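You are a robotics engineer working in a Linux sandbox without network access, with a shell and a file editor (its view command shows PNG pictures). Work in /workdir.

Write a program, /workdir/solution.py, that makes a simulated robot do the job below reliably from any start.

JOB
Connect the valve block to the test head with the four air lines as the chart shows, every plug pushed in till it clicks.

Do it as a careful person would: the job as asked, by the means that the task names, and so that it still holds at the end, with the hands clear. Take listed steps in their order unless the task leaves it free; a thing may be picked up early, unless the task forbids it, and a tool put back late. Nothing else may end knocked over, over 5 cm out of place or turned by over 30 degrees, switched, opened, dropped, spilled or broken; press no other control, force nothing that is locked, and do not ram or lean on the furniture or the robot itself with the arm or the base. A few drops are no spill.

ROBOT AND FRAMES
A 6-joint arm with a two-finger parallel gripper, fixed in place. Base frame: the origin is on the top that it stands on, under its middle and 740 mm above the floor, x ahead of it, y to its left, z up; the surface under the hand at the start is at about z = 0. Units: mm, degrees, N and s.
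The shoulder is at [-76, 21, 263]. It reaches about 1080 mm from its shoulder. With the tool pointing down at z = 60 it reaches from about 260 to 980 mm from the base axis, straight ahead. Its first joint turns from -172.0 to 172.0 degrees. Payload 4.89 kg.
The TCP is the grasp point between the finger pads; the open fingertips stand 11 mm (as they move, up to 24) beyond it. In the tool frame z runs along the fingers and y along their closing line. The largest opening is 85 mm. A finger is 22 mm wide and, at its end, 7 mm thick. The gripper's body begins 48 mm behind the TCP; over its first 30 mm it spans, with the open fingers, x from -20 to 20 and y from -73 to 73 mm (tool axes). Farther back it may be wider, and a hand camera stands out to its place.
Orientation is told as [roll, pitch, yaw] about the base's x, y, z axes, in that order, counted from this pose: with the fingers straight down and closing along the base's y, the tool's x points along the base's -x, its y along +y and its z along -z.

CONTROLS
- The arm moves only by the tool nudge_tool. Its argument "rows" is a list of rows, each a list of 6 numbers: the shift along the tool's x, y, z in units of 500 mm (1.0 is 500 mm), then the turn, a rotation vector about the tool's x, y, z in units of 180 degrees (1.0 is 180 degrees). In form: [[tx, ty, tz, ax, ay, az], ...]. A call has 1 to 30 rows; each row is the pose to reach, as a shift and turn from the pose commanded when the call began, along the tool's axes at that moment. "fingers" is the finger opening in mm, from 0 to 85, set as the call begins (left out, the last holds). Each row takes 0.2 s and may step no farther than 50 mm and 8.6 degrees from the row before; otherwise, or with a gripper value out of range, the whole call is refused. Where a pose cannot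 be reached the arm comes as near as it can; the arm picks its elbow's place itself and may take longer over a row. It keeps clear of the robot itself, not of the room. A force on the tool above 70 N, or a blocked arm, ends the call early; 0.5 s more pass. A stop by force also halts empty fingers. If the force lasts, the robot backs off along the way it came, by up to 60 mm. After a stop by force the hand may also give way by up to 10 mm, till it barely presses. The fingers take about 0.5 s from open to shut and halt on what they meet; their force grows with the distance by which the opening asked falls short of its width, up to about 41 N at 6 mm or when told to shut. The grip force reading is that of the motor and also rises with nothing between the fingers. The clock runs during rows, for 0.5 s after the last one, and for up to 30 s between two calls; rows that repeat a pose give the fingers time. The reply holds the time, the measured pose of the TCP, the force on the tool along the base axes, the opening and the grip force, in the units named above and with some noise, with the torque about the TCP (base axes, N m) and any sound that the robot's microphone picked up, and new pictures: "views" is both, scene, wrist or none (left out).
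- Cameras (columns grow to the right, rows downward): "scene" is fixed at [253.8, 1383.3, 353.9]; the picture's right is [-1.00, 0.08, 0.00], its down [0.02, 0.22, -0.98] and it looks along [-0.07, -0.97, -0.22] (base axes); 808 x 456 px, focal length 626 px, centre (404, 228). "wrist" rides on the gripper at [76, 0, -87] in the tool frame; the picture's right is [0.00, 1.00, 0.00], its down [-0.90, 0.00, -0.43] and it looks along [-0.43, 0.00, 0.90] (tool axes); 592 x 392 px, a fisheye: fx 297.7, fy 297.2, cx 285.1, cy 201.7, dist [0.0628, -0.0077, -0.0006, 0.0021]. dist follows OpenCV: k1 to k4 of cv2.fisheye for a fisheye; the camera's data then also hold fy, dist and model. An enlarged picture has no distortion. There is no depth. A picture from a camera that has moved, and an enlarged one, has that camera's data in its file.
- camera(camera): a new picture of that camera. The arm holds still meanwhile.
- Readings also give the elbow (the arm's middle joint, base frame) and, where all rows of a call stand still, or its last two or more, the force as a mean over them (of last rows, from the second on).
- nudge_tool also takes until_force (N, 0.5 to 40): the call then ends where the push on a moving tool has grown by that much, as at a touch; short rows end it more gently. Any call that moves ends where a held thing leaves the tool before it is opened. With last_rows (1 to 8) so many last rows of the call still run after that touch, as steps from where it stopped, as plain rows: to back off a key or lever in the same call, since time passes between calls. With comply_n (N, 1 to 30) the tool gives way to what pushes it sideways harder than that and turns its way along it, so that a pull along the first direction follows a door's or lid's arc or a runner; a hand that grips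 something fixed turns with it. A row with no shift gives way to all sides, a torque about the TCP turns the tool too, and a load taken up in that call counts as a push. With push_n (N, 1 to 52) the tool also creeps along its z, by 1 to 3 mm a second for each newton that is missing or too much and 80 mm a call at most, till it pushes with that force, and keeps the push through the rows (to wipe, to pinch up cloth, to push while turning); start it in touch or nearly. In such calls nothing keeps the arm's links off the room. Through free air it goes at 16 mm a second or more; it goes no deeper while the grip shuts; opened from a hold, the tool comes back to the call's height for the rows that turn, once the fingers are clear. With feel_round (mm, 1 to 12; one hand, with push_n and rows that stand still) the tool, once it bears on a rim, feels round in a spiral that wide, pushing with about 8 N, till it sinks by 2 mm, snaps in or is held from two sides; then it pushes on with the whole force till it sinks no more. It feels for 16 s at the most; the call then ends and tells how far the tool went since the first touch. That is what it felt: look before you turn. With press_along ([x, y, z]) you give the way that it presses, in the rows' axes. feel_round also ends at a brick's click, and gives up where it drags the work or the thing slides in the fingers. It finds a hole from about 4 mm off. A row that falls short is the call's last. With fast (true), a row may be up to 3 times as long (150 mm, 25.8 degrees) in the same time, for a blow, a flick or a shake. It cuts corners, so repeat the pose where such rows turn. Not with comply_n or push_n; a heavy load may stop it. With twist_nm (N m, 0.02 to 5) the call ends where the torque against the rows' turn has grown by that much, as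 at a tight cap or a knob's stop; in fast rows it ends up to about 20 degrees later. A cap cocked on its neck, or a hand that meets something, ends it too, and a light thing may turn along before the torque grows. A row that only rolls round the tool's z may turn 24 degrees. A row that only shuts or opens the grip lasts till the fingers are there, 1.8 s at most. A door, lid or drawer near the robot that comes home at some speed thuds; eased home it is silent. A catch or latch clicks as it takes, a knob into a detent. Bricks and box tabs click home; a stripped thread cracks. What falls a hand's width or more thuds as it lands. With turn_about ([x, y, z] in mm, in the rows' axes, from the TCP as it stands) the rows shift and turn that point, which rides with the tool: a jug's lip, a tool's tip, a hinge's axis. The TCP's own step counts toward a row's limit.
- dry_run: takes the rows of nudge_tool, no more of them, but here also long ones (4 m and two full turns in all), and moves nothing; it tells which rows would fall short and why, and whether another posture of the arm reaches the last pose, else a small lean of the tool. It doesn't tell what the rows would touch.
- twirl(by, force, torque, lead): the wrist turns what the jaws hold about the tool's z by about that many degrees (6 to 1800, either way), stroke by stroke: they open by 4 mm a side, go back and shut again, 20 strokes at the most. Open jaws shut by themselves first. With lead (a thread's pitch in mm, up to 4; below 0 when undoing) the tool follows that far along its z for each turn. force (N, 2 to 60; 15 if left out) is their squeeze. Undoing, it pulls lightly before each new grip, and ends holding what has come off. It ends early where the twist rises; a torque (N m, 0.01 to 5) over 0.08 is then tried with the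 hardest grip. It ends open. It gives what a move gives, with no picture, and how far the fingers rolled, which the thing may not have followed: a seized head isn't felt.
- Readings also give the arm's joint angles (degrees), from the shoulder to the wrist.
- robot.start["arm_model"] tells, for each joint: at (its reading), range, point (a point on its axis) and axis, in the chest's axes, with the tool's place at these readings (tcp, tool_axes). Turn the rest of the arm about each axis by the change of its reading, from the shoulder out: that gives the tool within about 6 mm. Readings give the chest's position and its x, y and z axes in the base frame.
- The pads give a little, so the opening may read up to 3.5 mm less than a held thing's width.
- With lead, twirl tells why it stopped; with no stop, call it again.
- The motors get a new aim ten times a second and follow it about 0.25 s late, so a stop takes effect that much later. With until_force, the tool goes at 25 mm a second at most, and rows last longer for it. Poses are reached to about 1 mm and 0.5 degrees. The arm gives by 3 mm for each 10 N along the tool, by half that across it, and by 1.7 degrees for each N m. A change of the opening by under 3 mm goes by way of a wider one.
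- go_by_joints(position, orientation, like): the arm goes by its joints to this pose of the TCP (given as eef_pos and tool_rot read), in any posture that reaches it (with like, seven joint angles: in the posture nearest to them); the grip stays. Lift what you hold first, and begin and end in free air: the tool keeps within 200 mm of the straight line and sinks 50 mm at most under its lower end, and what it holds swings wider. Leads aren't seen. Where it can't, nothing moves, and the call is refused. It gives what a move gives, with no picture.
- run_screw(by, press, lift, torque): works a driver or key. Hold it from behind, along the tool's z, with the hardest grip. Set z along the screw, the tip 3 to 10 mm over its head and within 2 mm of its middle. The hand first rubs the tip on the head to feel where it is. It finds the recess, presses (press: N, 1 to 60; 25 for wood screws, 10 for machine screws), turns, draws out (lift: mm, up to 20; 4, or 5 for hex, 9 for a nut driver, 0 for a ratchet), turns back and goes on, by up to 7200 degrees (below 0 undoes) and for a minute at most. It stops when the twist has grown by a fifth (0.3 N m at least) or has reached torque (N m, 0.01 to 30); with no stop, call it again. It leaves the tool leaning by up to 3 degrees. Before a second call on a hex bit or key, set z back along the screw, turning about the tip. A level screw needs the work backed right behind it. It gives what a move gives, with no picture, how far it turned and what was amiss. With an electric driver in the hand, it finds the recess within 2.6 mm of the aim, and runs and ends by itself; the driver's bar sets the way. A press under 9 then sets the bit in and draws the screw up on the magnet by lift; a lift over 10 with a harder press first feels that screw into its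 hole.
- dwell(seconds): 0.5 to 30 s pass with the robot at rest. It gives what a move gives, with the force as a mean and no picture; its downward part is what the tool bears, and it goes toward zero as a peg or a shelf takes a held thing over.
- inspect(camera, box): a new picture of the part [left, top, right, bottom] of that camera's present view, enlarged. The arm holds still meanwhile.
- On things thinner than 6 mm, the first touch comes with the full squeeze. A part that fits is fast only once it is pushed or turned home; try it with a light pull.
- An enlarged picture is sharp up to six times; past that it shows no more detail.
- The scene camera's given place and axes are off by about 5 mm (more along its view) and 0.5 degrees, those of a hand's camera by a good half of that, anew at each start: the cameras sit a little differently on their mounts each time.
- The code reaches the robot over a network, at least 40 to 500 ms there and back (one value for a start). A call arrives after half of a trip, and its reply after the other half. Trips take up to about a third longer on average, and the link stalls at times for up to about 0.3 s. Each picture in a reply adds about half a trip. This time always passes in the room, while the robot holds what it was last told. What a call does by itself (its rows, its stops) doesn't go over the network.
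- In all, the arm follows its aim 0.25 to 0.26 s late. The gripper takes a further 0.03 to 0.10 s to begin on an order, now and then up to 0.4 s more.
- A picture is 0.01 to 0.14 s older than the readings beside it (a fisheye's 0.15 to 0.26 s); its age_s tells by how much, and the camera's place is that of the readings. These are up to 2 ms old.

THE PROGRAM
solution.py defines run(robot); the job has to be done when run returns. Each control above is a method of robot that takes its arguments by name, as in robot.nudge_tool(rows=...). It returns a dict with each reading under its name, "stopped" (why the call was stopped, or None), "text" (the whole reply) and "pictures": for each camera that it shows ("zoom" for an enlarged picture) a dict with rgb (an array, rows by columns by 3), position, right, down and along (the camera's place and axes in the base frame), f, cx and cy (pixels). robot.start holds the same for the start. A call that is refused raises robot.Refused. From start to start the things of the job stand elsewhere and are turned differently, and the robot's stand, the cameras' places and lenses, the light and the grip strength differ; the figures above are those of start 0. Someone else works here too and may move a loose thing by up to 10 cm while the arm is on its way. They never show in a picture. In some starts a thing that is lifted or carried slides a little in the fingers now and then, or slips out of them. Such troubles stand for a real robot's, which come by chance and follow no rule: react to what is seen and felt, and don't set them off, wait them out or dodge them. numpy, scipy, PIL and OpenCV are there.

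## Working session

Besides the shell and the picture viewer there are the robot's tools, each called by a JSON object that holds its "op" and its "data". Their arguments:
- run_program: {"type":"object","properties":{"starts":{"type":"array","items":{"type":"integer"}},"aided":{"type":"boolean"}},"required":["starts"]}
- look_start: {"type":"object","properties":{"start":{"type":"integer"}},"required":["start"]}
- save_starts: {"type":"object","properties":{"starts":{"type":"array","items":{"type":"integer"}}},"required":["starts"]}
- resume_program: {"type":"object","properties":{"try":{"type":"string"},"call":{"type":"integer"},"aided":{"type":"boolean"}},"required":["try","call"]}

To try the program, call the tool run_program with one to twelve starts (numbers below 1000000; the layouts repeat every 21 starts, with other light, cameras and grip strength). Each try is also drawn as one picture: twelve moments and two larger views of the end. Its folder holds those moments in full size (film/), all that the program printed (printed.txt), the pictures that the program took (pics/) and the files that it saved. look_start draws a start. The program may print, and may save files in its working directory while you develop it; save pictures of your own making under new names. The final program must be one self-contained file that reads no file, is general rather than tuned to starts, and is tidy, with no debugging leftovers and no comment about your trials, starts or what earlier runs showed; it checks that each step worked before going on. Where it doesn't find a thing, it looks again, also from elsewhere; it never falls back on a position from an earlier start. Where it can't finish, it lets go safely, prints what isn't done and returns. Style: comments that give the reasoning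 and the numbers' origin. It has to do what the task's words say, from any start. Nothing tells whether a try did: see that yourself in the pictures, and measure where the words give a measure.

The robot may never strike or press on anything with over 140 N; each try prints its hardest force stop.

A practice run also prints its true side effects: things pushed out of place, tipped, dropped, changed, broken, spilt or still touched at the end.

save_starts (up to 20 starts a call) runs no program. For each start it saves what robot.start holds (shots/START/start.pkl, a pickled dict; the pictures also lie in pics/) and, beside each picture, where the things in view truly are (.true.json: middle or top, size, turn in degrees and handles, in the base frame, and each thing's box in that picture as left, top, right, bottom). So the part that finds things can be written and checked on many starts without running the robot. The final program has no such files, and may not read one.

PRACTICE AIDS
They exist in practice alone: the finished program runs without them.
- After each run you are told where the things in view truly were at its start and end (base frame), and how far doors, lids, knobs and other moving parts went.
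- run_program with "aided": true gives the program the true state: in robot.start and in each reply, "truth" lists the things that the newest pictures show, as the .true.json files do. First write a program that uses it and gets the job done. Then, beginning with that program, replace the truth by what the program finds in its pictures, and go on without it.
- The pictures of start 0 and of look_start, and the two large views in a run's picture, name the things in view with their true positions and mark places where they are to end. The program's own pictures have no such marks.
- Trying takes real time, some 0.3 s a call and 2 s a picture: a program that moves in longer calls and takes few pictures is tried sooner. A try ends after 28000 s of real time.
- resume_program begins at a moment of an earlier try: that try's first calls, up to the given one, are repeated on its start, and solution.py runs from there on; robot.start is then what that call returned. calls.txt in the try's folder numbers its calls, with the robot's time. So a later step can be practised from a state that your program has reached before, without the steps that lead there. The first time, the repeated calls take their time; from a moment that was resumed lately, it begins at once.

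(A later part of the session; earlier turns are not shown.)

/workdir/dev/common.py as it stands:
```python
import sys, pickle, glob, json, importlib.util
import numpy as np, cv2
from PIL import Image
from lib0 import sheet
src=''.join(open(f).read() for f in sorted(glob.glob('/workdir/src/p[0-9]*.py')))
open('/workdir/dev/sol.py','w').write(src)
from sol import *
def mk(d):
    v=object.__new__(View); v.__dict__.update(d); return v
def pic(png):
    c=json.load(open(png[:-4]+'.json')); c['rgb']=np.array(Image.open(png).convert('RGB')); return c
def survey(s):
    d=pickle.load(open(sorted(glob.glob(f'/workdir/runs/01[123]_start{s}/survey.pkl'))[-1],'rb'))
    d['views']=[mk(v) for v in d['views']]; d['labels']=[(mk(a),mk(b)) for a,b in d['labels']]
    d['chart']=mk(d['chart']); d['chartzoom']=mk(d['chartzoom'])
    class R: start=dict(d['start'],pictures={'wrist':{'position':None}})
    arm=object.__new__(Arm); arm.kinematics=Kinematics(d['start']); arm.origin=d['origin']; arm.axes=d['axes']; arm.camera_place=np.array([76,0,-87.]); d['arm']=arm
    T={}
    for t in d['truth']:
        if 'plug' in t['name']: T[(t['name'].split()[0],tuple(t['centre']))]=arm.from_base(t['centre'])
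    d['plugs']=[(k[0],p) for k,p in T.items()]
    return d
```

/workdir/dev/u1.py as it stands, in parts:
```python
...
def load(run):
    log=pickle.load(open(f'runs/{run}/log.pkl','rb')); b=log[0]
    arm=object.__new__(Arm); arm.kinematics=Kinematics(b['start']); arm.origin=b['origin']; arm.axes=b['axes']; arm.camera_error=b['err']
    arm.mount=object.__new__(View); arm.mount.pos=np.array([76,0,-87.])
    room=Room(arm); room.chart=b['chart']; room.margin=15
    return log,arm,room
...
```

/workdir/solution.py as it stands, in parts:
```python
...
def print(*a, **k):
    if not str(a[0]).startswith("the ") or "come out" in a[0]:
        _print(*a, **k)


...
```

```bash
cd /workdir; cat src/p6_*.py
```

```text
# ---------------------------------------------------------------- where to grip

# Depths of a stem's tip in its port: lined up in front of it, and pushed home.
LINED_UP, HOME = -22.0, STEM_END - BODY_HALF
CARRY_HEIGHT = 75.0  # of a carried plug: over the lines that are plugged in
PLUG_WIDTH, HOSE_WIDTH, RELEASE = 2 * BODY_RADIUS, 2 * HOSE_RADIUS, 26.0


def at_depth(port, depth, lift=0.0, roll=0.0):
    """A plug in line with the port, its tip this far inside it."""
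    return Plug(PORTS[port] + (depth - STEM_END) * Y + lift * Z, Y, roll=roll)


def in_mouth(plug, port):
    """Whether the plug's stem sticks in this port, home or not."""
    off = plug.middle + STEM_END * plug.axis - PORTS[port]
    return norm(off[::2]) < 10 and off[1] > -2 and plug.axis[1] > 0.8


def hold(reverse, lean, depth=6.0, front=BODY_HALF - 3.0):
    """The hand's pose in the frame of a plug.

    The fingers lean toward the stem, which keeps the hand off the blocks.  Their
    lowest corner is `depth` under the axis (1 mm over the table) and their foremost
    one `front` ahead of the middle (3 mm off the block, once the plug is home).  With
    `reverse` the camera is over the stem rather than the hose; that takes a half turn
    off the last joint."""
    sin, cos = np.sin(np.radians(lean)), np.cos(np.radians(lean))
    p = np.array([front - TIP * sin - HALF_PAD * cos, 0, TIP * cos + HALF_PAD * abs(sin) - depth])
    return p, hand(180, -lean) if reverse else hand(0, lean)


def holding(plug, grip):
    frame = plug.frame
    return plug.middle + frame @ grip[0], frame @ grip[1]


def backed_off(pose, by):
    return pose[0] - by * pose[1][:, 2], pose[1]


def raised(pose, by):
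    return pose[0] + by * Z, pose[1]


def finger_room(pose, balls, width):
    """The best (room, opening, sideways shift) for putting the fingers round a thing of
    this width among these balls.  What lies between the fingers would be gripped too."""
    p, R = pose
    local = (balls[:, :3] - p) @ R
    near = norm(local[:, :2]) < np.maximum(50, 45 - local[:, 2])
    choices = []
    for play, shift in ((6, 0), (4, 0), (4, 2), (4, -2), (2.5, 0), (2.5, 1), (2.5, -1)):
        opening = width + 2 * play
        boxes = hand_boxes(opening)
        boxes[:6:2, 2] = -opening / 2
        room = np.min(box_distance(local[near] - shift * Y, boxes) - balls[near, 3], initial=12.0)
        choices.append((min(room, 2.0) + 0.25 * (play - abs(shift)), room, opening, shift))
    return max(choices)[1:]


def flat(points):
    """Places on the table as complex numbers; what hangs off its front is folded out."""
    return points[..., 0] + 1j * (points[..., 1] + np.minimum(points[..., 2], 0))


def dragged(course, held, shifts, spins, tied, rest=0):
    """How a line moves if it is gripped at course[held] and shifted (complex) and turned,
    step by step, and then left to itself for `rest` steps.  `shifts` and `spins` have a
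    row for each step and a column for each move to be tried; the result has 15 points
    along the line for each of these.

    The hose is a springy rod that rubs on the table, except near the fingers, which lift
    it.  As measured on moved lines, its stiffness outweighs that friction over 140 mm,
    and slight bends stay.  Each step is the least sum of bending and rubbing, found by
    reweighted least squares; the result is good to about 15 mm."""
    n, moves = 15, shifts.shape[1]
    at, link = np.linspace(0, len(course) - 1, n), LINE_LENGTH / (n - 1)
    start, pivot = np.interp(at, np.arange(len(course)), flat(course)), flat(course[held])
    lengths, pinned = np.abs(np.diff(start)), np.argsort(np.abs(at - held))[:2]
    # The unknowns are the first point's x and y and the links' headings.
    x = np.tile([start[0].real, start[0].imag, *np.unwrap(np.angle(np.diff(start)))], (moves, 1))
    bend = np.diff(np.eye(n + 1)[2:], axis=0)
    spring = 140.0 ** 3 / link ** 2 * bend.T @ bend
    weight = np.array([2.5] + [1] * (n - 2) + [2.5])  # plugs are heavier than hose
    points, slid, bent = np.tile(start, (moves, 1)), np.full((moves, n), 8.0), np.full((moves, n - 2), 0.05)
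    history = []
    for step in range(len(shifts) + rest):
        aims, fixed, rubbing, before = points.copy(), np.zeros(n, bool), weight, x
        fixed[-2:] = tied
        if step < len(shifts):
            fixed[pinned] = True
            aims[:, pinned] = (pivot + shifts[step, :, None]
                               + np.outer(np.exp(1j * np.radians(spins[step])), start[pinned] - pivot))
            rubbing = weight * np.where(np.abs(at - held) < 14, 0.02, 1)
        for _ in range(3):
            links = lengths * np.exp(1j * x[:, 2:])
            slopes = np.concatenate([np.broadcast_to([1, 1j], (moves, n, 2)),
                                     1j * links[:, None] * np.tri(n, n - 1, -1)], 2)
            weighed = slopes.conj().swapaxes(1, 2) * np.where(fixed, 30.0, rubbing / slid)[:, None]
            sticking = (bend.T * (9000 / link / bent)[:, None]) @ bend
            pull = ((weighed @ (aims - points)[..., None]).real - spring @ x[..., None]
                    - sticking @ (x - before)[..., None])
            x = x + np.linalg.solve((weighed @ slopes).real + spring + sticking, pull)[..., 0]
            points = np.cumsum(np.column_stack([x[:, :2] @ (1, 1j), lengths * np.exp(1j * x[:, 2:])]), 1)
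            slid, bent = np.maximum(np.abs(points - aims), 0.7), np.maximum(np.abs((x - before) @ bend.T), 0.01)
        history.append(points)
    history = np.array(history)
    return np.stack([history.real, history.imag, np.full(history.shape, BODY_RADIUS)], -1)


def front_of(points, xs):
    """At each of these x, the y of the foremost of these points near it; inf where there is none."""
    points = points.reshape(-1, 3)
    return np.where(np.abs(xs[:, None] - points[:, 0]) < 22, points[:, 1], np.inf).min(1)


@dataclasses.dataclass
class Task:
    """One end of a line and the port that it has to go into."""
    line: Line
    port: int
    plug: Plug  # None if it isn't seen
    course: np.ndarray  # of the line, from this end
    tied: bool  # whether the other end is plugged in

    def spin(self, axis):
        """The turn that lines up a plug with this axis.  With the line's other end plugged
        in, the plug has to turn the way that leaves a plain U."""
        heading = heading_of(axis)
        return wrap(90 - heading) if not self.tied else 90 - (heading % 360 if self.port < 4 else heading)

    def outcome(self):
        """The shapes that the line takes on its way into the port."""
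        shift = flat(at_depth(self.port, HOME).middle) - flat(self.course[0])
        spin = self.spin(self.course[0] - self.course[3] if self.plug is None else self.plug.axis)
        t = np.linspace(0, 1, 8)[1:]  # it is carried to 42 mm short of home, and goes in from there
        shifts, spins = np.append(t * (shift - 42j), [shift - 20j, shift]), np.append(t, [1, 1]) * spin
        return dragged(self.course, 0, shifts[:, None], spins[:, None], self.tied)[:, 0]


@dataclasses.dataclass
class Tow:
    """A way to bring a plug into the open."""
    thing: Plug  # what is gripped: a piece of hose, or the plug itself
    width: float
    balls: np.ndarray  # what lies round it
    lift: float
    shift: np.ndarray = None
    spin: float = 0.0


@dataclasses.dataclass
class Pick:
    """A way to pick something up and take it somewhere."""
    grip: tuple  # the hand's pose in the frame of what it holds
    pose: tuple  # of the hand, as it grips
    opening: float
    room: float  # between the fingers and other lines
    path: list = None  # of the hand from there on


class Planner:
    def __init__(self, room):
        self.room, self.arm = room, room.arm
        self.grips = [self.grips_for(port) for port in range(8)]

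    def fits(self, port, grip, roll):
        """Whether hand and wrist stay clear of the blocks on the way into this port, even
        if a plug that slides in the fingers lets them go 4 mm too far."""
        p, R = holding(at_depth(port, HOME, roll=roll), grip)
        body = hand_points(RELEASE)[hand_points(RELEASE)[:, 2] < -15]
        return (self.room.clearance(p, R, RELEASE) > 1 and self.room.distance(p + 4 * Y + body @ R.T).min() > 5
                and self.room.clearance(*backed_off((p, R), 45), RELEASE) > 5
                and all(self.room.clearance(*holding(at_depth(port, -30, lift, roll), grip), 14) > 5
                        for lift in (0, CARRY_HEIGHT - PORT_Z)))

    def grips_for(self, port):
        """(grip, roll) for this port, the most upright first: of either kind, the most
        upright one that fits and one that leans 10 degrees more."""
        found = []
        for reverse, lean, roll in sorted(itertools.product((False, True), range(18, 43, 4), (0, 12, -12, 24, -24)),
                                          key=lambda c: 6 * c[0] + c[1] + 0.5 * abs(c[2])):
            leans = [other for kind, other, _ in found if kind == reverse]
            if (not leans or (len(leans) == 1 and lean >= leans[0] + 10)) and self.fits(port, hold(reverse, lean), roll):
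                found.append((reverse, lean, roll))
        return [(hold(reverse, lean), roll) for reverse, lean, roll in found]

    def reach(self, thing, grip, balls, width, least):
        """The pick of a plug or a piece of hose with this grip; None if the hand can't get
        there, or if the fingers would have less than `least` room."""
        pose = holding(thing, grip)
        if self.arm.solve(*pose) is None:
            return None
        room, opening, shift = finger_room(pose, balls, width)
        over = over_table(*pose, 14)
        if room < least or over < -1.5:
            return None
        pose = raised((pose[0] + shift * pose[1][:, 1], pose[1]), max(0.5 - over, 0))
        if any(self.room.clearance(*at, opening) < 1.5 for at in (pose, backed_off(pose, 20), backed_off(pose, 45))):
            return None
        return Pick(grip, pose, opening, room)

    def turnable(self, pick, end, spin):
        """Whether the joints let the hand go from the pick to the pose `end`, turning by `spin`."""
        return self.arm.joints_allow([pick.pose] + self.arm.route(raised(pick.pose, 25), end, 0, 0, spin))

    def carry(self, pick, colour, end, spin, lift):
        """The path that lifts what was picked and takes it to the hand's pose `end`."""
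        p, R = pick.grip
        load = (np.array([[STEM_END, 0, 0], [0, 0, -BODY_RADIUS]]) - p) @ R
        for up in (raised(pick.pose, lift), raised(pick.pose, 25), backed_off(pick.pose, 35)):
            if min(self.room.clearance(*pose, 14) for pose in spaced([pick.pose, up], 12.0, 8.0)[1:]) < 4:
                continue
            for path in self.room.ways(up, end, 14, spin, (colour, load)):
                return [up] + path
        return None

    def to_port(self, task, plug, balls, least, with_path=True):
        """The ways to pick this plug up and line it up with its port."""
        port, spin = task.port, task.spin(plug.axis)
        for grip, roll in self.grips[port]:
            lined_up = holding(at_depth(port, LINED_UP, roll=roll), grip)
            if in_mouth(plug, port):
                pick = self.reach(dataclasses.replace(plug, roll=roll), grip, balls, PLUG_WIDTH, least - 2)
                if pick is not None:
                    yield dataclasses.replace(pick, path=[(pick.pose[0] - 16 * Y, pick.pose[1]), lined_up])
                continue
            pick = self.reach(plug, grip, balls, PLUG_WIDTH, least)
            over = holding(at_depth(port, -30, CARRY_HEIGHT - PORT_Z, roll), grip)
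            if pick is None or not self.turnable(pick, over, spin):
                continue
            if with_path:
                pick.path = self.carry(pick, task.line.colour, over, spin, max(CARRY_HEIGHT - plug.middle[2], 35))
                if pick.path is None:
                    continue
                pick.path += [raised(lined_up, 12), lined_up]
            yield pick

    def tow_picks(self, tow, least):
        """The ways to grip what is to be towed.  A plug in a crowd can also be held by either
        end of its body, or by its upper half: then the fingers stay over the hoses beside it."""
        upright, is_plug = -pitch_of(tow.thing.axis), tow.width == PLUG_WIDTH
        depth = 6.0 if is_plug or tow.thing.middle[2] > 18 else 3.0
        choices = [(lean, depth, 8 * np.sin(np.radians(lean)), least)
                   for lean in dict.fromkeys((round(upright / 2), round(upright), 22, -22))]
        if is_plug:
            choices += [(0, 6.0, ahead, least) for ahead in (9, -9, 16, -16)]
            choices += [(0, 1.0, ahead, least - 2) for ahead in (0, 12, -12)]
        for (lean, depth, ahead, least), reverse in itertools.product(choices, (False, True)):
            grip = hold(reverse, lean, depth, HALF_PAD + ahead)
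            pick = self.reach(tow.thing, grip, tow.balls, tow.width, least)
            if pick is not None:
                yield pick

    def to_drop(self, tow, picks, colour, with_path=True):
        """Those of the picks with which the thing can be put down again, just over other lines."""
        goal = Plug((tow.thing.middle + tow.shift) * (1, 1, 0) + 19 * Z, direction(heading_of(tow.thing.axis) + tow.spin))
        for pick in picks:
            down = holding(goal, pick.grip)
            over = raised(down, max(22, 0.6 * tow.lift))
            if (self.room.clearance(*down, RELEASE) < 8 or finger_room(down, self.room.balls(but=colour), 14)[0] < 0
                    or not self.turnable(pick, over, tow.spin)):
                continue
            path = self.carry(pick, colour, over, tow.spin, tow.lift) if with_path else []
            if path is not None:
                yield dataclasses.replace(pick, path=path + [down])

    def openness(self, places, others=()):
        """How far plugs at these places are from the nearest thing that hinders a grip:
        the hand's half width from the blocks, the table's edges, the ends of the arm's
        reach, other lines.  More than 40 mm is of no further use."""
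        x, y = places[..., 0], places[..., 1]
        radius = norm((places - self.arm.from_base(self.arm.kinematics.shoulder))[..., :2])
        d = [self.room.distance(places + 90 * Z) - 55, self.room.distance(places + 150 * Z) - 55,
             self.room.distance(places) - 25, y - TABLE_FRONT - 10, x - TABLE_LEFT - 20,
             0.3 * np.abs(x - 175) - y - 40, radius - 290, 900 - radius]
        if len(others):
            d.append(cKDTree(others[:, :2]).query(places[..., :2])[0])
        return np.minimum(np.min(d, 0), 40)

    def tow_spots(self, task, least):
        """(place along the course, tow, picks) for the three spots nearest to the plug
        where the line can be gripped, and for the farthest one."""
        line, course, spots = task.line, task.course, []
        others, whole = self.room.balls(but=line.colour), line.balls()
        for k in (0, *range(5, 45 if task.tied else 52, 2)):
            thing = line.piece(course[k]) if k else task.plug
            if thing is None or abs(pitch_of(thing.axis)) > 60 or (spots and k < spots[-1][0] + 4):
                continue
            if k:
                own = whole[norm(whole[:, :3] - course[k - 4:k + 5, None]).min(0) > 9]
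            # An end that lies over the blocks or hangs off the table needs more lift.
            top = course[:k + 1 if task.tied else None, 2]
            lift = max(35 if top.min() > -5 else 100, top.max() + 30 - thing.middle[2])
            tow = Tow(thing, HOSE_WIDTH if k else PLUG_WIDTH, np.concatenate([others, own if k else line.balls(but=thing)]), lift)
            picks = list(self.tow_picks(tow, least))
            if picks:
                spots.append((k, tow, picks))
        return spots[:3] + spots[3:][-1:]

    def tows(self, task, least, chance):
        """(tow, pick) for moves that promise to leave the plug where it can be picked,
        the best first.  chance(n) gives n numbers that are added to their scores."""
        course, colour = task.course, task.line.colour
        others = self.room.balls(but=colour)
        moves = np.array([(length, heading, spin) for length in (0, 45, 80, 125, 180, 250, 320)
                          for heading in range(0, 360, 20 if length else 360) for spin in (0, -30, 30, -60, 60)])
        options = []
        for k, tow, picks in self.tow_spots(task, least):
            shifts = np.array([length * direction(heading) for length, heading, _ in moves])
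            goals = (tow.thing.middle + shifts) * (1, 1, 0) + BODY_RADIUS * Z
            fine = (self.openness(goals) > -10) & (goals[:, 1] > np.clip(course[k, 1], TABLE_FRONT + 30, TABLE_FRONT + 70))
            if task.tied:  # the plug and the bend behind it take up some of the length
                fine &= norm(goals - course[-1] + 50 * Y) < LINE_LENGTH - 10 * k - 85
            if not fine.any():
                continue
            shifts, spins = shifts[fine], moves[fine, 2]
            t = np.linspace(0, 1, 8)[1:, None]
            shapes = dragged(course, k, t * (shifts @ (1, 1j, 0)), t * spins, task.tied, 2)
            after = shapes[-1]
            # A free plug is best; a free piece of hose near it at least allows a better tow.
            gain = (self.openness(after, others) - np.append(0, 30 + 4 * np.arange(14))).max(1)
            # The line pushes others ahead of it, and one that falls off the table is lost.
            # The farther a part moves, the less certain is where it ends.
            doubt = 0.25 * np.abs(flat(after) - flat(shapes[0]))
            edge = np.minimum(shapes[-3:, ..., 1].min(0) - TABLE_FRONT - 10, after[..., 0] - TABLE_LEFT) - doubt
            risk = 0.2 * np.maximum(25 - edge, 0).sum(1) + 5 * (self.room.distance(after[:, :-2]) < 0).sum(1)
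            if k > 8 and len(others):  # a plug that trails over the table catches on hoses
                risk += 3 * (cKDTree(others[:, :2]).query(shapes[1:, :, 0, :2])[0] < 15).sum(0)
            hanging = np.flatnonzero((course[:k + 1, 2] < -8) & (course[0, 2] < -30))
            if len(hanging):  # only the length that is pulled in over the edge comes up
                risk += np.maximum(10 * k + 30 - norm(goals[fine] - course[hanging[-1]]), 0)
            score = gain - risk - 0.4 * k - 0.05 * norm(shifts) - 0.1 * np.abs(spins) + chance(len(spins))
            options += [(score[j], dataclasses.replace(tow, shift=shifts[j], spin=spins[j]), picks, after[j])
                        for j in np.argsort(-score)[:15]]
        options.sort(key=lambda option: -option[0])
        for sure in (True, False):  # a tow that gets the plug only part of the way comes second
            for score, tow, picks, after in options:
                plug = Plug(after[0], unit(after[0] - after[1]))
                if sure and (score < options[0][0] - 25 or not any(self.to_port(task, plug, others, 1.0, False))):
                    continue
                for pick in itertools.islice(self.to_drop(tow, picks, colour, False), 1):
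                    tow.after, tow.score, tow.sure = after, score, sure  # DEV
                    yield tow, pick
```

```bash
cd /workdir; cat src/p7_*.py; cat dev/x_v2.py
```

```text
# ---------------------------------------------------------------- the job

PORT_NAMES = ([f"valve port {k}" for k in range(1, 5)]
              + [f"the head's {place} port" for place in ("first", "second", "third", "fourth")])
# Camera places and aims that show the bench in front of the blocks and behind them,
# and others for a line that those don't show.
SURVEY = (((-40, -250, 380), (-40, -100, 0)), ((150, 20, 400), (150, -10, 0)), ((340, -250, 380), (340, -100, 0)))
FARTHER = (((400, -420, 330), (480, -200, 0)), ((100, -400, 330), (100, -250, 0)),
           ((-200, -300, 330), (-280, -150, 0)), ((200, 170, 380), (200, 170, 0)))
# A port draws in a stem that is up to 1.6 mm off.  The fingers centre a plug sideways,
# so after a miss its height is the first thing to doubt.  Offsets (x, z) to try:
SEARCH = ((0, 0), (0, -2.2), (0, 2.2), (-2.2, 0), (2.2, 0), (0, -4.4), (0, 4.4), (-2, -2.2), (2, -2.2), (-2, 2.2), (2, 2.2))
MOST_STEPS = 60


class Job:
    def __init__(self, robot):
        self.arm = Arm(robot)
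        self.room = Room(self.arm)
        self.planner = None
        self.wiring = {}  # colour: (valve port, head port)
        self.seated = set()  # ports whose plug has clicked and is still home
        self.lines = {}
        self.efforts = [0] * 8  # steps taken for each port
        self.misses = [0] * 8  # failed grips and pushes since its line was last moved
        self.idle = 0  # rounds in a row in which nothing could be gripped
        self.random = np.random.default_rng(0)

    def prepare(self):
        bench = find_bench(self.arm)
        if bench is None:
            raise Trouble("the ports aren't in the fixed camera's view")
        labels = measure_bench(self.arm, self.room, bench)
        self.wiring = read_chart(self.arm, self.room, labels)
        self.planner = Planner(self.room)

    # ---- looking

    def sight(self, places, target, headings):
        view = self.room.look_from(places, target, headings)
        return [] if view is None else [Sight(view, self.room, self.arm.pose, 85)]

    def sights_of(self, target, headings):
        """Two views from near by, far enough apart to tell heights."""
        sights, ahead, side = [], direction(headings[0]), direction(headings[0] + 90)
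        side = side * np.sign((self.arm.p - target) @ side + 1e-6)
        for sign in (1, -1):
            places = [target + height * (Z + sign * across * side - back * ahead) for height in (190, 260, 340)
                      for across, back in ((0.3, 0.15), (0.05, 0.15), (0.55, 0.15), (0.3, 0.6), (-0.2, 0.6))]
            places = [p for p in places if all(norm(unit(p - target) - unit(s.view.pos - target)) > 0.33 for s in sights)]
            sights += self.sight(places, target, headings)
        return sights

    def ends(self, line):
        """The line's known ends as (place, plug): those that are plugged in first, with no
        plug, then the loose plugs.  Failing these, the farthest point of its hose."""
        homes = [at_depth(port, HOME).middle for port in self.wiring[line.colour] if port in self.seated]
        plugs = [plug for plug in line.plugs if all(norm(plug.middle - home) > 20 for home in homes)]
        ends = [(home, None) for home in homes] + [(plug.middle, plug) for plug in plugs]
        return ends or [(line.points[norm(line.points - line.points.mean(0)).argmax()], None)]

    def survey(self):
        """Find all lines.  Where a plug is missing, look at the place where its hose ends."""
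        sights = []
        for stations in (SURVEY[::1 if self.arm.p[0] < 150 else -1], FARTHER):
            for place, target in stations:
                place = place + self.random.uniform(-20, 20, 3)  # what one survey misses, the next may see
                sights += self.sight(self.room.around(place), target, (90, 270))
            self.note_lines([Line(sights, colour, self.room) for colour in COLOURS])
            if len(self.lines) == 4:
                break
        for colour, line in list(self.lines.items()):
            ends = self.ends(line)
            if len(ends) == 1:
                end = line.course(ends[0][0])[-2]
                more = self.sights_of(np.append(end[:2], max(end[2], 0)), (90, 270, 180, 0))
                self.note_lines([Line(sights + more, colour, self.room)])

    def note_lines(self, lines):
        self.lines.update({line.colour: line for line in lines})
        self.lines = {colour: line for colour, line in self.lines.items() if len(line.points)}
        self.room.lines = {colour: line.balls() for colour, line in self.lines.items()}

    def look_closely(self, colour, thing, width, balls, heading):
        """A plug or a piece of hose measured from near by, and what lies round it; None if
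        it isn't there any more."""
        sights = self.sights_of(thing.middle, (heading, heading + 40, heading - 40))
        if len(sights) < 2:
            return None
        close = {c: Line(sights, c, self.room, near=thing.middle) for c in COLOURS}
        if width == PLUG_WIDTH:
            found = next((plug for plug in close[colour].plugs if norm(plug.middle - thing.middle) < 15), None)
        else:
            line = close.pop(colour)
            still_there = np.any(norm(line.points - thing.middle) < 4)
            found = line.piece(thing.middle) or (thing if still_there else None)
        if found is None:
            return None
        if width == HOSE_WIDTH:
            found.axis *= np.sign(found.axis @ thing.axis)
        # What the survey showed still counts, less its error of about 2 mm.
        return found, np.concatenate([balls - (0, 0, 0, 2)] + [line.balls(but=found) for line in close.values()])

    def check_ports(self):
        """Look at the plugs that have clicked, and strike off any that are no longer home."""
        self.arm.heard.clear()
        for block in (range(4), range(4, 8)):
            doubtful = self.seated.intersection(block)
            for headings in ((90, 60, 120), (140, 40, 180)):
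                sights = self.sights_of(PORTS[block].mean(0) - 30 * Y, headings) if doubtful else []
                for colour, ports in self.wiring.items():
                    for port in doubtful.intersection(ports):
                        home = at_depth(port, HOME)
                        plug = fit_plug(sights, colour, home.middle, home.axis)
                        seen = plug is not None and plug.misfit < 0.3
                        empty = any(ring_near(sight.view, PORTS[port], X) is not None for sight in sights)
                        # Pictures tell a plug's depth to about a mm; one that is loose stands 3 mm out or more.
                        if home.middle[1] - plug.middle[1] > 3 if seen else empty:
                            print(f"the {colour} plug has come out of {PORT_NAMES[port]}")
                            self.seated.remove(port)
                        if seen or empty:
                            doubtful.remove(port)

    # ---- choosing

    def balls_round(self, task):
        return np.concatenate([self.room.balls(but=task.line.colour), task.line.balls(but=task.plug)])

    def least_room(self, task):
        """Fingers that brush a hose push it aside.  After a miss they are given more room,
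        and when nothing else can be done, less."""
        return -0.5 + 1.5 * min(self.misses[task.port], 2) - 2.0 * self.idle

    def rough_pick(self, task):
        """A pick that looks possible in the survey's pictures, or None."""
        if task.plug is None or self.misses[task.port] >= 3:
            return None
        return next(self.planner.to_port(task, task.plug, self.balls_round(task), self.least_room(task) - 1, False), None)

    def harm(self, task):
        """What doing this task and then the line's other end would make harder, in the units of `tasks`."""
        shapes, harm = task.outcome(), 0.0
        if not task.tied:
            # A hose that is pushed along bows out, and the other end has to be gripped next.
            room = min(task.course[:, 1].min(), TABLE_FRONT + 50)
            harm += 4 * max(room - shapes[..., 1].min(), 0)
            course = ndimage.zoom(shapes[-1, ::-1], (56 / 15, 1), order=1)
            harm += 0.8 * (40 - self.planner.openness(course[:1], self.room.balls(but=task.line.colour))[0])
            second = Task(task.line, sum(self.wiring[task.line.colour]) - task.port, None, course, True)
            shapes = np.concatenate([shapes, second.outcome()])
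        for colour, other in self.lines.items():
            if other is task.line or self.seated.issuperset(self.wiring[colour]):
                continue
            # A line that lies in front is pushed toward the edge, unless this one rides over it.
            lying = other.points[other.points[:, 2] < 12]
            before, after = (front_of(points, lying[:, 0]) for points in (task.course, shapes))
            pushed = (lying[:, 1] < before + 3) & (before < np.inf) & (after - HOSE_WIDTH < lying[:, 1])
            push = 0.2 * (lying[pushed, 1] - after[pushed]) + 2 * np.maximum(TABLE_FRONT + 90 - after[pushed], 0)
            harm += push.max(initial=0) * (0.2 if task.line.lies_on(other) else 1)
            # A line that lies on this one is dragged along, and a plug under it can't be gripped.
            harm += 20 * any(norm(place - task.course[0]) < 200 for place in other.lies_on(task.line))
            harm += sum(20 for plug in other.plugs if plug.middle[2] < 25 and norm(shapes[8::9] - plug.middle).min() < 30)
        return harm

    def tasks(self):
        """What could be done next, the cheapest first.

        A line that is plugged in at both ends makes a U that reaches to the table's front
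        edge and pushes loose lines off it.  So the lines are taken from the front to the
        back, each at both ends before the next, unless that does more harm."""
        tasks = []
        for colour, line in self.lines.items():
            ports = [port for port in self.wiring[colour] if port not in self.seated]
            ends = self.ends(line)[:2]
            course = line.course(*(place for place, _ in ends))
            sides = [(ends[1][1] if len(ends) == 2 else None, course[::-1]), (ends[0][1], course)][:len(ports)]
            sides.sort(key=lambda side: 2 * side[1][0, 0] - side[1][5, 0])
            for port, (plug, course) in zip(ports, sides):
                task = Task(line, port, plug, course, len(ports) == 1)
                cost = self.harm(task) + 0.3 * np.median(course[:, 1]) - 40 * task.tied
                cost -= 1.5 * np.clip(TABLE_FRONT + 70 - course[:, 1].min(), 0, 60)
                cost += 30 * self.efforts[port] + 40 * (self.rough_pick(task) is None)
                tasks.append((cost, task))
        self.dev_costs = tasks  # DEV
        return [task for _, task in sorted(tasks, key=lambda pair: pair[0])]

    # ---- handling

    def grip(self, picks, width):
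        """Grip by the first of these picks that the arm can get to.  Returns the pick; False
        if the fingers don't get hold of a thing this wide; None if the arm gets to none."""
        arm = self.arm
        for pick in picks:
            way = self.room.way_to(backed_off(pick.pose, 35), pick.opening)
            if way is None or not arm.robot_allows(way + [pick.pose] + pick.path):
                continue
            if arm.follow(way, fingers=pick.opening) and arm.go(*backed_off(pick.pose, 17)):
                arm.feel([pick.pose], 5, 5.0)
                if norm(arm.p - pick.pose[0]) < 2.5:
                    arm.go(fingers=0, hold=2)
                    if self.holds(width):
                        return pick
            self.let_go(pick.opening)
            return False
        return None

    def holds(self, width):
        return width - 3.5 < self.arm.gap < width + 1.5

    def let_go(self, opening=RELEASE):
        self.arm.go(fingers=max(opening, self.arm.gap), hold=2)
        self.arm.go(*backed_off(self.arm.pose, 45))

    def tip_in_hand(self, colour, plug, port):
        """The place of the held plug's tip in the tool's axes, from a picture of it in front
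        of its port; `plug` tells how it was gripped.  None if no plug of this colour is there."""
        arm = self.arm
        view = arm.look()
        held = Plug(arm.p + arm.R @ plug.middle, arm.R @ plug.axis)
        pixels = view.project([held.middle - 25 * Y, PORTS[port], held.middle + 12 * X, held.middle - 12 * X])
        seen = slip_seen(arm.view(arm.zoom("wrist", arm.picture, pixels, 12, 100)), colour, held)
        if seen is None:
            return None
        # The shaded edge reads 0.9 mm short, give or take 0.6.  A plug slides along its
        # axis (some 4 mm) more readily than it sits too high or low (1.5 mm).
        slip, across = seen[0] + 0.9, seen[1]
        share = across * (0, 4.0 ** 2, 1.5 ** 2)
        return plug.middle + STEM_END * plug.axis + (abs(slip) > 1.5) * slip * share / (share @ across) @ arm.R

    def push_in(self, port, tip, R):
        """Push the held plug into its port; True once it has clicked.  `tip` is its tip in
        the tool's axes, R the hand's orientation."""
        arm = self.arm

        def place(depth):
            return PORTS[port] + aside + depth * Y - R @ tip

        def depth():
            return (arm.p + arm.R @ tip)[1]

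        def push(force):
            """The arm gives by about 3 mm, so it aims that much beyond home."""
            heard = len(arm.heard)
            arm.go(place(HOME + 4), R, step=1.0, until_force=force, hold=2)
            return any("snap" in sound for sound in arm.heard[heard:])

        aside = np.zeros(3)
        arm.go(place(-9), R)
        for x, z in SEARCH:
            aside = x * X + z * Z
            if not (arm.go(place(-3), R, step=10.0) and self.holds(PLUG_WIDTH)):
                break
            # The latch takes 9 to 13 N; over 20 N the plug slides in the fingers.
            for force in (13, 20, 20):
                before = depth()
                if push(force):
                    return True
                if depth() < 2 or (force == 20 and depth() < before + 1.5):
                    break
            if depth() > 7:  # it has slid back, and the fingers meet the block first: take it farther back
                arm.go(arm.p - 1.0 * Y, R)
                arm.go(fingers=PLUG_WIDTH + 5, hold=2)
                arm.go(arm.p - 5 * Y, R)
                arm.go(fingers=0, hold=2)
                if self.holds(PLUG_WIDTH) and push(20):
                    return True
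                break
            arm.go(place(-5), R, step=5.0)
        arm.go(place(LINED_UP), R, step=10.0)
        return False

    def connect(self, task):
        """Pick the plug up and push it in; None if it turns out that it can't be gripped."""
        arm, colour, port = self.arm, task.line.colour, task.port
        pick = self.rough_pick(task)
        if pick is None:
            return None
        seen = self.look_closely(colour, task.plug, PLUG_WIDTH, self.balls_round(task), hand_angles(pick.pose[1])[0])
        pick = seen and self.grip(self.planner.to_port(task, *seen, self.least_room(task)), PLUG_WIDTH)
        if not pick:
            return None if seen and pick is None else False
        # The fingers centre the plug between them.
        plug = Plug((seen[0].middle - arm.p) @ arm.R * (1, 0, 1), unit(seen[0].axis @ arm.R * (1, 0, 1)))
        if arm.follow(pick.path, step=20.0):
            tip = self.tip_in_hand(colour, plug, port)
            if tip is not None and self.push_in(port, tip, pick.path[-1][1]):
                self.seated.add(port)
                print(f"the {colour} plug has clicked into {PORT_NAMES[port]}")
            elif self.holds(PLUG_WIDTH):  # let go here, the hose would spring away
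                arm.follow(pick.path[::-1] + [raised(pick.pose, 10)], step=20.0)
        self.let_go()
        return port in self.seated

    def tow(self, task):
        """Bring a plug into the open; None if no way is found.  The more steps it has taken
        already, the more freely the way is chosen."""
        colour, least, tried = task.line.colour, self.least_room(task), []
        freedom = 6.0 * max(self.efforts[task.port] - 1, 0)
        for tow, pick in self.planner.tows(task, least + 0.5, lambda n: freedom * self.random.random(n)):
            if len(tried) >= 3:
                break
            if any(tow.thing is thing for thing in tried) or not any(self.planner.to_drop(tow, [pick], colour)):
                continue
            tried.append(tow.thing)
            seen = self.look_closely(colour, tow.thing, tow.width, tow.balls, hand_angles(pick.pose[1])[0])
            if seen is None:
                continue
            self.dev_tow(task, tow)  # DEV
            tow = dataclasses.replace(tow, thing=seen[0], balls=seen[1])
            pick = self.grip(self.planner.to_drop(tow, self.planner.tow_picks(tow, least), colour), tow.width)
            if pick:
                # Seated plugs come out at 9 N, so the tow ends where the hose snags.
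                if not self.arm.feel(pick.path, 9, 20.0) and self.holds(tow.width):
                    self.arm.feel([raised(pick.pose, 12)], 9, 20.0)
                self.let_go(pick.opening)
                print(f"the {colour} line has been moved to free its plug")
            if pick is not None:
                return bool(pick)
        return None

    def step(self):
        """Work on the most pressing task that can be worked on; False if there is none."""
        for task in self.tasks():
            done = self.connect(task)
            if done is None:
                done = self.tow(task)
                if done:
                    self.misses[task.port] = 0
            self.efforts[task.port] += 1
            self.misses[task.port] += done is False
            if done is not None:
                return True
        return False

    def work(self):
        for _ in range(MOST_STEPS):
            # A plug that comes out pops.
            if len(self.seated) == 8 or any("pop" in sound for sound in self.arm.heard):
                self.check_ports()
            if len(self.seated) == 8:
                return
            self.survey()
            if any(len(self.ends(line)) > 2 for line in self.lines.values()):
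                self.check_ports()
            self.idle = 0 if self.step() else self.idle + 1
            if self.idle >= 5:
                raise Trouble("no plug is left that can be gripped")
        raise Trouble("too many steps have failed")

    def withdraw(self):
        """Let go of whatever is held, and leave the hand high over the bench."""
        if self.arm.gap < RELEASE:
            self.let_go()
        if self.arm.p[2] < 150:
            self.arm.go(self.arm.p + (150 - self.arm.p[2]) * Z)

    def report(self):
        if not self.wiring:
            print("not done: no line is connected")
        for colour, ports in self.wiring.items():
            for port in set(ports) - self.seated:
                print(f"not done: the {colour} line isn't in {PORT_NAMES[port]}")
        if len(self.seated) == 8:
            print("all four lines are connected as the chart shows")


def run(robot):
    job = Job(robot)
    try:
        job.prepare()
        job.work()
    except (Trouble, robot.Refused) as trouble:
        print(f"stopped: {trouble}")
    job.withdraw()
    job.report()


import pickle, time
LOG = []
_Job = dict(vars(Job))
_take = Arm.take


def P(v):
    return "(" + " ".join(f"{a:.0f}" for a in v) + ")"


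def take(self, reply):
    _take(self, reply)
    for key in reply:
        if "leant" in key:
            print("     !!! t", round(reply["t"]), key, P(self.p), P(hand_angles(self.R)))
    self.calls = getattr(self, "calls", 0) + 1
    if getattr(self, "verbose", None) is not None:
        self.verbose.append((self.p, self.R, self.force, self.gap, reply.get("heard"), self.stopped))
    elif reply.get("heard") or self.stopped:
        print("     t", round(reply["t"]), "heard", reply.get("heard"), "stop", str(self.stopped)[:60], "F", P(self.force), "at", P(self.p), "gap", self.gap)


Arm.take = take


def survey(self):
    _Job["survey"](self)
    LOG.append(dict(kind="survey", t=self.arm.reply["t"], seated=set(self.seated), lines={c: (l.points, [(p.middle, p.axis) for p in l.plugs]) for c, l in self.lines.items()}))
    pickle.dump(LOG, open("log.pkl", "wb"))


def connect(self, task):
    LOG.append(dict(kind="connect", colour=task.line.colour, port=task.port, course=task.course))
    t = self.arm.reply["t"]
    r = _Job["connect"](self, task)
    LOG[-1]["result"] = r
    if r is not None or self.arm.reply["t"] > t:
        print(f"  t{t:.0f} connect", task.line.colour, task.port, P(task.plug.middle), round(heading_of(task.plug.axis)), "->", r)
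    return r


def tow(self, task):
    t = self.arm.reply["t"]
    r = _Job["tow"](self, task)
    print(f"  t{t:.0f} tow", task.line.colour, task.port, P(task.course[0]), "seen" if task.plug else "unseen", "->", r)
    return r


def dev_tow(self, task, tow):
    LOG.append(dict(kind="tow", colour=task.line.colour, course=task.course, at=tow.thing.middle, shift=tow.shift, spin=tow.spin, after=tow.after, tied=task.tied))
    print("     by", P(tow.thing.middle), "w", tow.width, "shift", P(tow.shift[:2]), tow.spin, "lift", round(tow.lift), "score", round(tow.score), tow.sure)


def grip(self, picks, width):
    seen = []
    def each():
        for p in picks:
            seen.append(p)
            yield p
    r = _Job["grip"](self, each(), width)
    if not r:
        print("     at", P(self.arm.p), end="")
        print("     grip ->", r, len(seen), [(round(hand_angles(p.grip[1])[1]), round(p.room, 1), p.opening) for p in seen[-1:]])
    self.last_pick = r
    return r


def holds(self, width):
    r = _Job["holds"](self, width)
    if not r:
        print("     gap", self.arm.gap, "for", width)
    return r


def look_closely(self, *a):
    r = _Job["look_closely"](self, *a)
    if r is None:
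        print("     close look failed", a[0], P(a[1].middle), "t", round(self.arm.reply["t"]))
    return r


def tip_in_hand(self, colour, plug, port):
    r = _Job["tip_in_hand"](self, colour, plug, port)
    self.slip = None if r is None else (self.arm.R @ (r - plug.middle - STEM_END * plug.axis)).round(1)[1:].tolist()
    if r is None:
        print("     no plug seen in hand t", round(self.arm.reply["t"]))
    return r


def push_in(self, port, tip, R):
    arm = self.arm
    arm.verbose = []
    r = _Job["push_in"](self, port, tip, R)
    log, arm.verbose = arm.verbose, None
    out = [f"[{' '.join(f'{a:.1f}' for a in p + Rr @ tip - PORTS[port])} F{-F[1]:.0f}{' ' + str(h) if h else ''}]" for p, Rr, F, g, h, st in log if (p + Rr @ tip)[1] > -2 or st or h]
    print("     lean", round(hand_angles(self.last_pick.grip[1])[1]), "room", round(self.last_pick.room, 1), "slip", self.slip, *out)
    return r


def tasks(self):
    r = _Job["tasks"](self)
    LOG.append(dict(kind="costs", costs=[(t.line.colour, t.port, round(c)) for c, t in self.dev_costs]))
    return r


for f in (tasks, survey, connect, tow, dev_tow, grip, holds, look_closely, tip_in_hand, push_in):
    setattr(Job, f.__name__, f)
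MOST_STEPS = 20
_print = print


def print(*a, **k):
    if not str(a[0]).startswith("the ") or "come out" in a[0]:
        _print(*a, **k)


_run = run


def run(robot):
    _prepare = Job.prepare
    def prepare(self):
        _prepare(self)
        print("bench", self.arm.origin.round(1), heading_of(self.arm.axes[:, 0]).round(2), self.arm.camera_error.round(2), {c[0]: tuple(map(int, p)) for c, p in self.wiring.items()})
        LOG.append(dict(kind="bench", origin=self.arm.origin, axes=self.arm.axes, err=self.arm.camera_error, chart=self.room.chart, wiring=self.wiring, start={k: v for k, v in robot.start.items() if k != "pictures"}))
    Job.prepare = prepare
    try:
        _run(robot)
    finally:
        pickle.dump(LOG, open("log.pkl", "wb"))
```

```bash
cd /workdir; cat dev/x_t3.py; cat dev/u1.py; cat dev/show.py; ls runs/028_start31; head -20 runs/028_start31/calls.txt; cat runs/028_start31/printed.txt | head -30
```

```text
def run(robot):
    job = Job(robot); job.prepare(); arm, room = job.arm, job.room
    np.set_printoptions(precision=0, suppress=True, linewidth=170)
    dry = robot.dry_run
    seen = {}
    def allows(poses):
        picks = np.unique(np.linspace(0, len(poses) - 1, 30).round().astype(int))
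        text = dry(rows=arm.rows([poses[k] for k in picks]))["text"]
        ok = "would fall short" not in text
        if not ok and len(seen) < 10:
            seen[len(seen)] = 1
            print("REFUSED", arm.joints, "->", poses[-1][0], hand_angles(poses[-1][1]), len(picks), text[:420])
            import re
            k = int(re.search(r"\d+", text).group()) - 1
            for j in (k - 1, k, len(picks) - 1):
                if 0 <= j < len(picks): print("    ", j + 1, arm.solve(*poses[picks[j]])[0])
        elif not ok:
            seen[len(seen)] = 1
            if len(seen) > 30: raise Trouble("enough")
        return ok
    arm.robot_allows = allows
    if abs(heading_of(arm.axes[:, 0]) + 135) < 5:
        p, R = np.array([136., -137, 27]), hand(-12, -22)
        print(arm.follow(room.way_to(raised((p, R), 50), 15), fingers=15), arm.joints)
        for h in (30, 20, 15, 10, 6, 3, 0):
            arm.go(p + h * Z, R)
            print(h, arm.p, arm.joints, arm.stopped)
            if arm.stopped: break
        print(arm.reply["text"])
        pic = robot.camera(camera="scene")["pictures"]["scene"]
        z = arm.zoom("scene", pic, View(pic).project(arm.to_base(np.array([[250, 0, 200.]]))), 0, 200)
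        cv2.imwrite("z.png", z["rgb"][..., ::-1])
        arm.go(p + 80 * Z, R)
        return
    arm.follow(room.way_to(holding(at_depth(1, -30, 35), hold(False, 18)), 26))
    job.survey()
    try:
        for h in (0, 180):
            print("look", h, len(job.sights_of(np.array([481., -220, 3]), (h, h + 40, h - 40))), len(seen))
    except Trouble as t:
        print(t)
from common import *
def load(run):
    log=pickle.load(open(f'runs/{run}/log.pkl','rb')); b=log[0]
    arm=object.__new__(Arm); arm.kinematics=Kinematics(b['start']); arm.origin=b['origin']; arm.axes=b['axes']; arm.camera_error=b['err']
    arm.mount=object.__new__(View); arm.mount.pos=np.array([76,0,-87.])
    room=Room(arm); room.chart=b['chart']; room.margin=15
    return log,arm,room
def mkline(c,d):
    l=object.__new__(Line); l.colour=c; l.points=d[0]; l.plugs=[Plug(m,a) for m,a in d[1]]; return l
def job_at(run,t):
    log,arm,room=load(run); e=min([e for e in log if e['kind']=='survey'],key=lambda e:abs(e['t']-t))
    job=object.__new__(Job); job.arm=arm; job.room=room; job.seated=set(e['seated']); job.wiring=log[0]['wiring']
    job.idle=0; job.efforts=[0]*8; job.misses=[0]*8; job.lines={}; job.planner=Planner(room); job.note_lines([mkline(c,d) for c,d in e['lines'].items()]); return job
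if __name__=='__main__':
    np.set_printoptions(precision=0,suppress=True,linewidth=170)
    job=job_at('025_start21',433); arm,room=job.arm,job.room
    print('shoulder',arm.from_base(arm.kinematics.shoulder), vars(arm.kinematics))
    T=job.tasks()[0]; th=T.line.piece(np.array([130,-136,4.])); print(th)
    for rev in (False,True):
      for lean in (22,-22):
        p,R=holding(th,hold(rev,lean,3,HALF_PAD+8*np.sin(np.radians(lean)))); f=arm.solve(p,R)
        print(rev,lean,p,hand_angles(R),None if f is None else (f[0],f[1],room.distance(f[1])), room.clearance(p,R,15))
    job=job_at('025_start25',454); arm,room=job.arm,job.room
    print('shoulder',arm.from_base(arm.kinematics.shoulder))
    T=[t for t in job.tasks() if t.port==7][0]
    for pk in job.planner.to_port(T,T.plug,job.balls_round(T),-1):
        print(hand_angles(pk.grip[1]),pk.pose[0])
        for p,R in [pk.pose]+pk.path[:5]:
            q,pts=arm.solve(p,R); hp=p+hand_points(14)@R.T
            print('  ',p,hand_angles(R),q,round(room.clearance(p,R,14)),box_distance(hp,BLOCKS).min().round(),box_distance(arm.to_base(hp),STAND).min().round(),arm.to_base(pts[0]),arm.to_base(p+R@[76,0,-100]))
import sys,pickle,numpy as np,cv2
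from lib0 import sheet
RGB=dict(red=(230,0,0),yellow=(200,170,0),green=(0,150,0),blue=(0,60,255))
def top(p): return (int((p[0]+380)*.38),int((100-p[1])*.38))
ims=[]
for f in sys.argv[1:]:
    log=pickle.load(open(f'runs/{f}/log.pkl','rb')); im=None
    for e in log:
        if e['kind']=='survey':
            im=np.full((165,375,3),255,np.uint8); ims.append(im); im[-1]=0; im[:,-1]=0
            for a,b in ((-22,142),(208,375)): cv2.rectangle(im,top((a,0)),top((b,58)),(150,150,150))
            cv2.line(im,top((-430,-258)),top((700,-258)),(0,0,0))
            for c,(pts,plugs) in e['lines'].items():
                for p in pts: cv2.circle(im,top(p),0,RGB[c],-1)
                for m,a in plugs: cv2.line(im,top(m-13*a),top(m+13*a),RGB[c],3); cv2.line(im,top(m),top(m+26*a),(0,0,0),1)
            cv2.putText(im,f"{f.split('start')[1]} t{e['t']:.0f}",(3,14),0,.45,(0,0,0))
        elif e['kind']=='connect' and e.get('result') is not None:
            cv2.circle(im,top(e['course'][0]),10,(0,0,0) if e['result'] else (255,0,255),1)
        elif e['kind']=='tow':
            cv2.arrowedLine(im,top(e['at']),top(e['at']+e['shift']),(0,0,0),1)
            cv2.polylines(im,[np.array([top(a) for a in e['after']])],False,(255,0,255),1); cv2.circle(im,top(e['after'][0]),4,RGB[e['colour']],1)
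    while len(ims)%4: ims.append(np.full((165,375,3),230,np.uint8))
sheet(ims,'dev/a.png',4)
calls.txt
film
film.png
log.pkl
pics
printed.txt
solution.py
1 0.1 s inspect
2 0.9 s dry_run
3 1.2 s dry_run
4 2.3 s dry_run
5 3.8 s dry_run
6 4.1 s dry_run
7 4.5 s dry_run
8 4.8 s dry_run
9 6.6 s dry_run
10 6.9 s dry_run
11 7.2 s dry_run
12 7.7 s dry_run
13 7.9 s dry_run
14 8.2 s dry_run
15 10.5 s dry_run
16 10.8 s dry_run
17 11.2 s dry_run
18 11.5 s dry_run
19 11.9 s dry_run
20 12.2 s dry_run
stopped: the hand's camera doesn't find the ports
not done: no line is connected
```

```bash
cd /workdir; python - <<'E'
import pickle,numpy as np
for s in (10,31,0,21):
    d=pickle.load(open(f'shots/{s}/start.pkl','rb'))
    print(s,{k:d[k] for k in ('eef_pos','tool_rot','joint angles','elbow')})
E
```

```text
10 {'eef_pos': [20.8, -525.9, 312.9], 'tool_rot': [0.0, 0.0, 0.0], 'joint angles': [-109.0, 5.5, 0.0, 104.1, 109.6, 90.0, -108.9], 'elbow': [52.0, -39.2, 682.7]}
31 {'eef_pos': [-51.2, -384.7, 393.8], 'tool_rot': [0.0, 0.0, -0.1], 'joint angles': [93.6, -92.1, 0.0, 84.5, -7.7, 90.0, 93.7], 'elbow': [79.3, -423.5, 245.6]}
0 {'eef_pos': [9.5, 557.7, 325.2], 'tool_rot': [0.0, 0.0, 0.0], 'joint angles': [81.3, 9.3, 0.0, 97.8, 107.1, 90.0, 81.3], 'elbow': [60.2, 69.7, 679.2]}
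21 {'eef_pos': [311.4, 327.6, 342.2], 'tool_rot': [0.0, 0.0, 0.0], 'joint angles': [33.6, -12.2, 0.0, 116.1, 103.9, 90.0, 33.6], 'elbow': [-19.0, -43.5, 676.9]}
```

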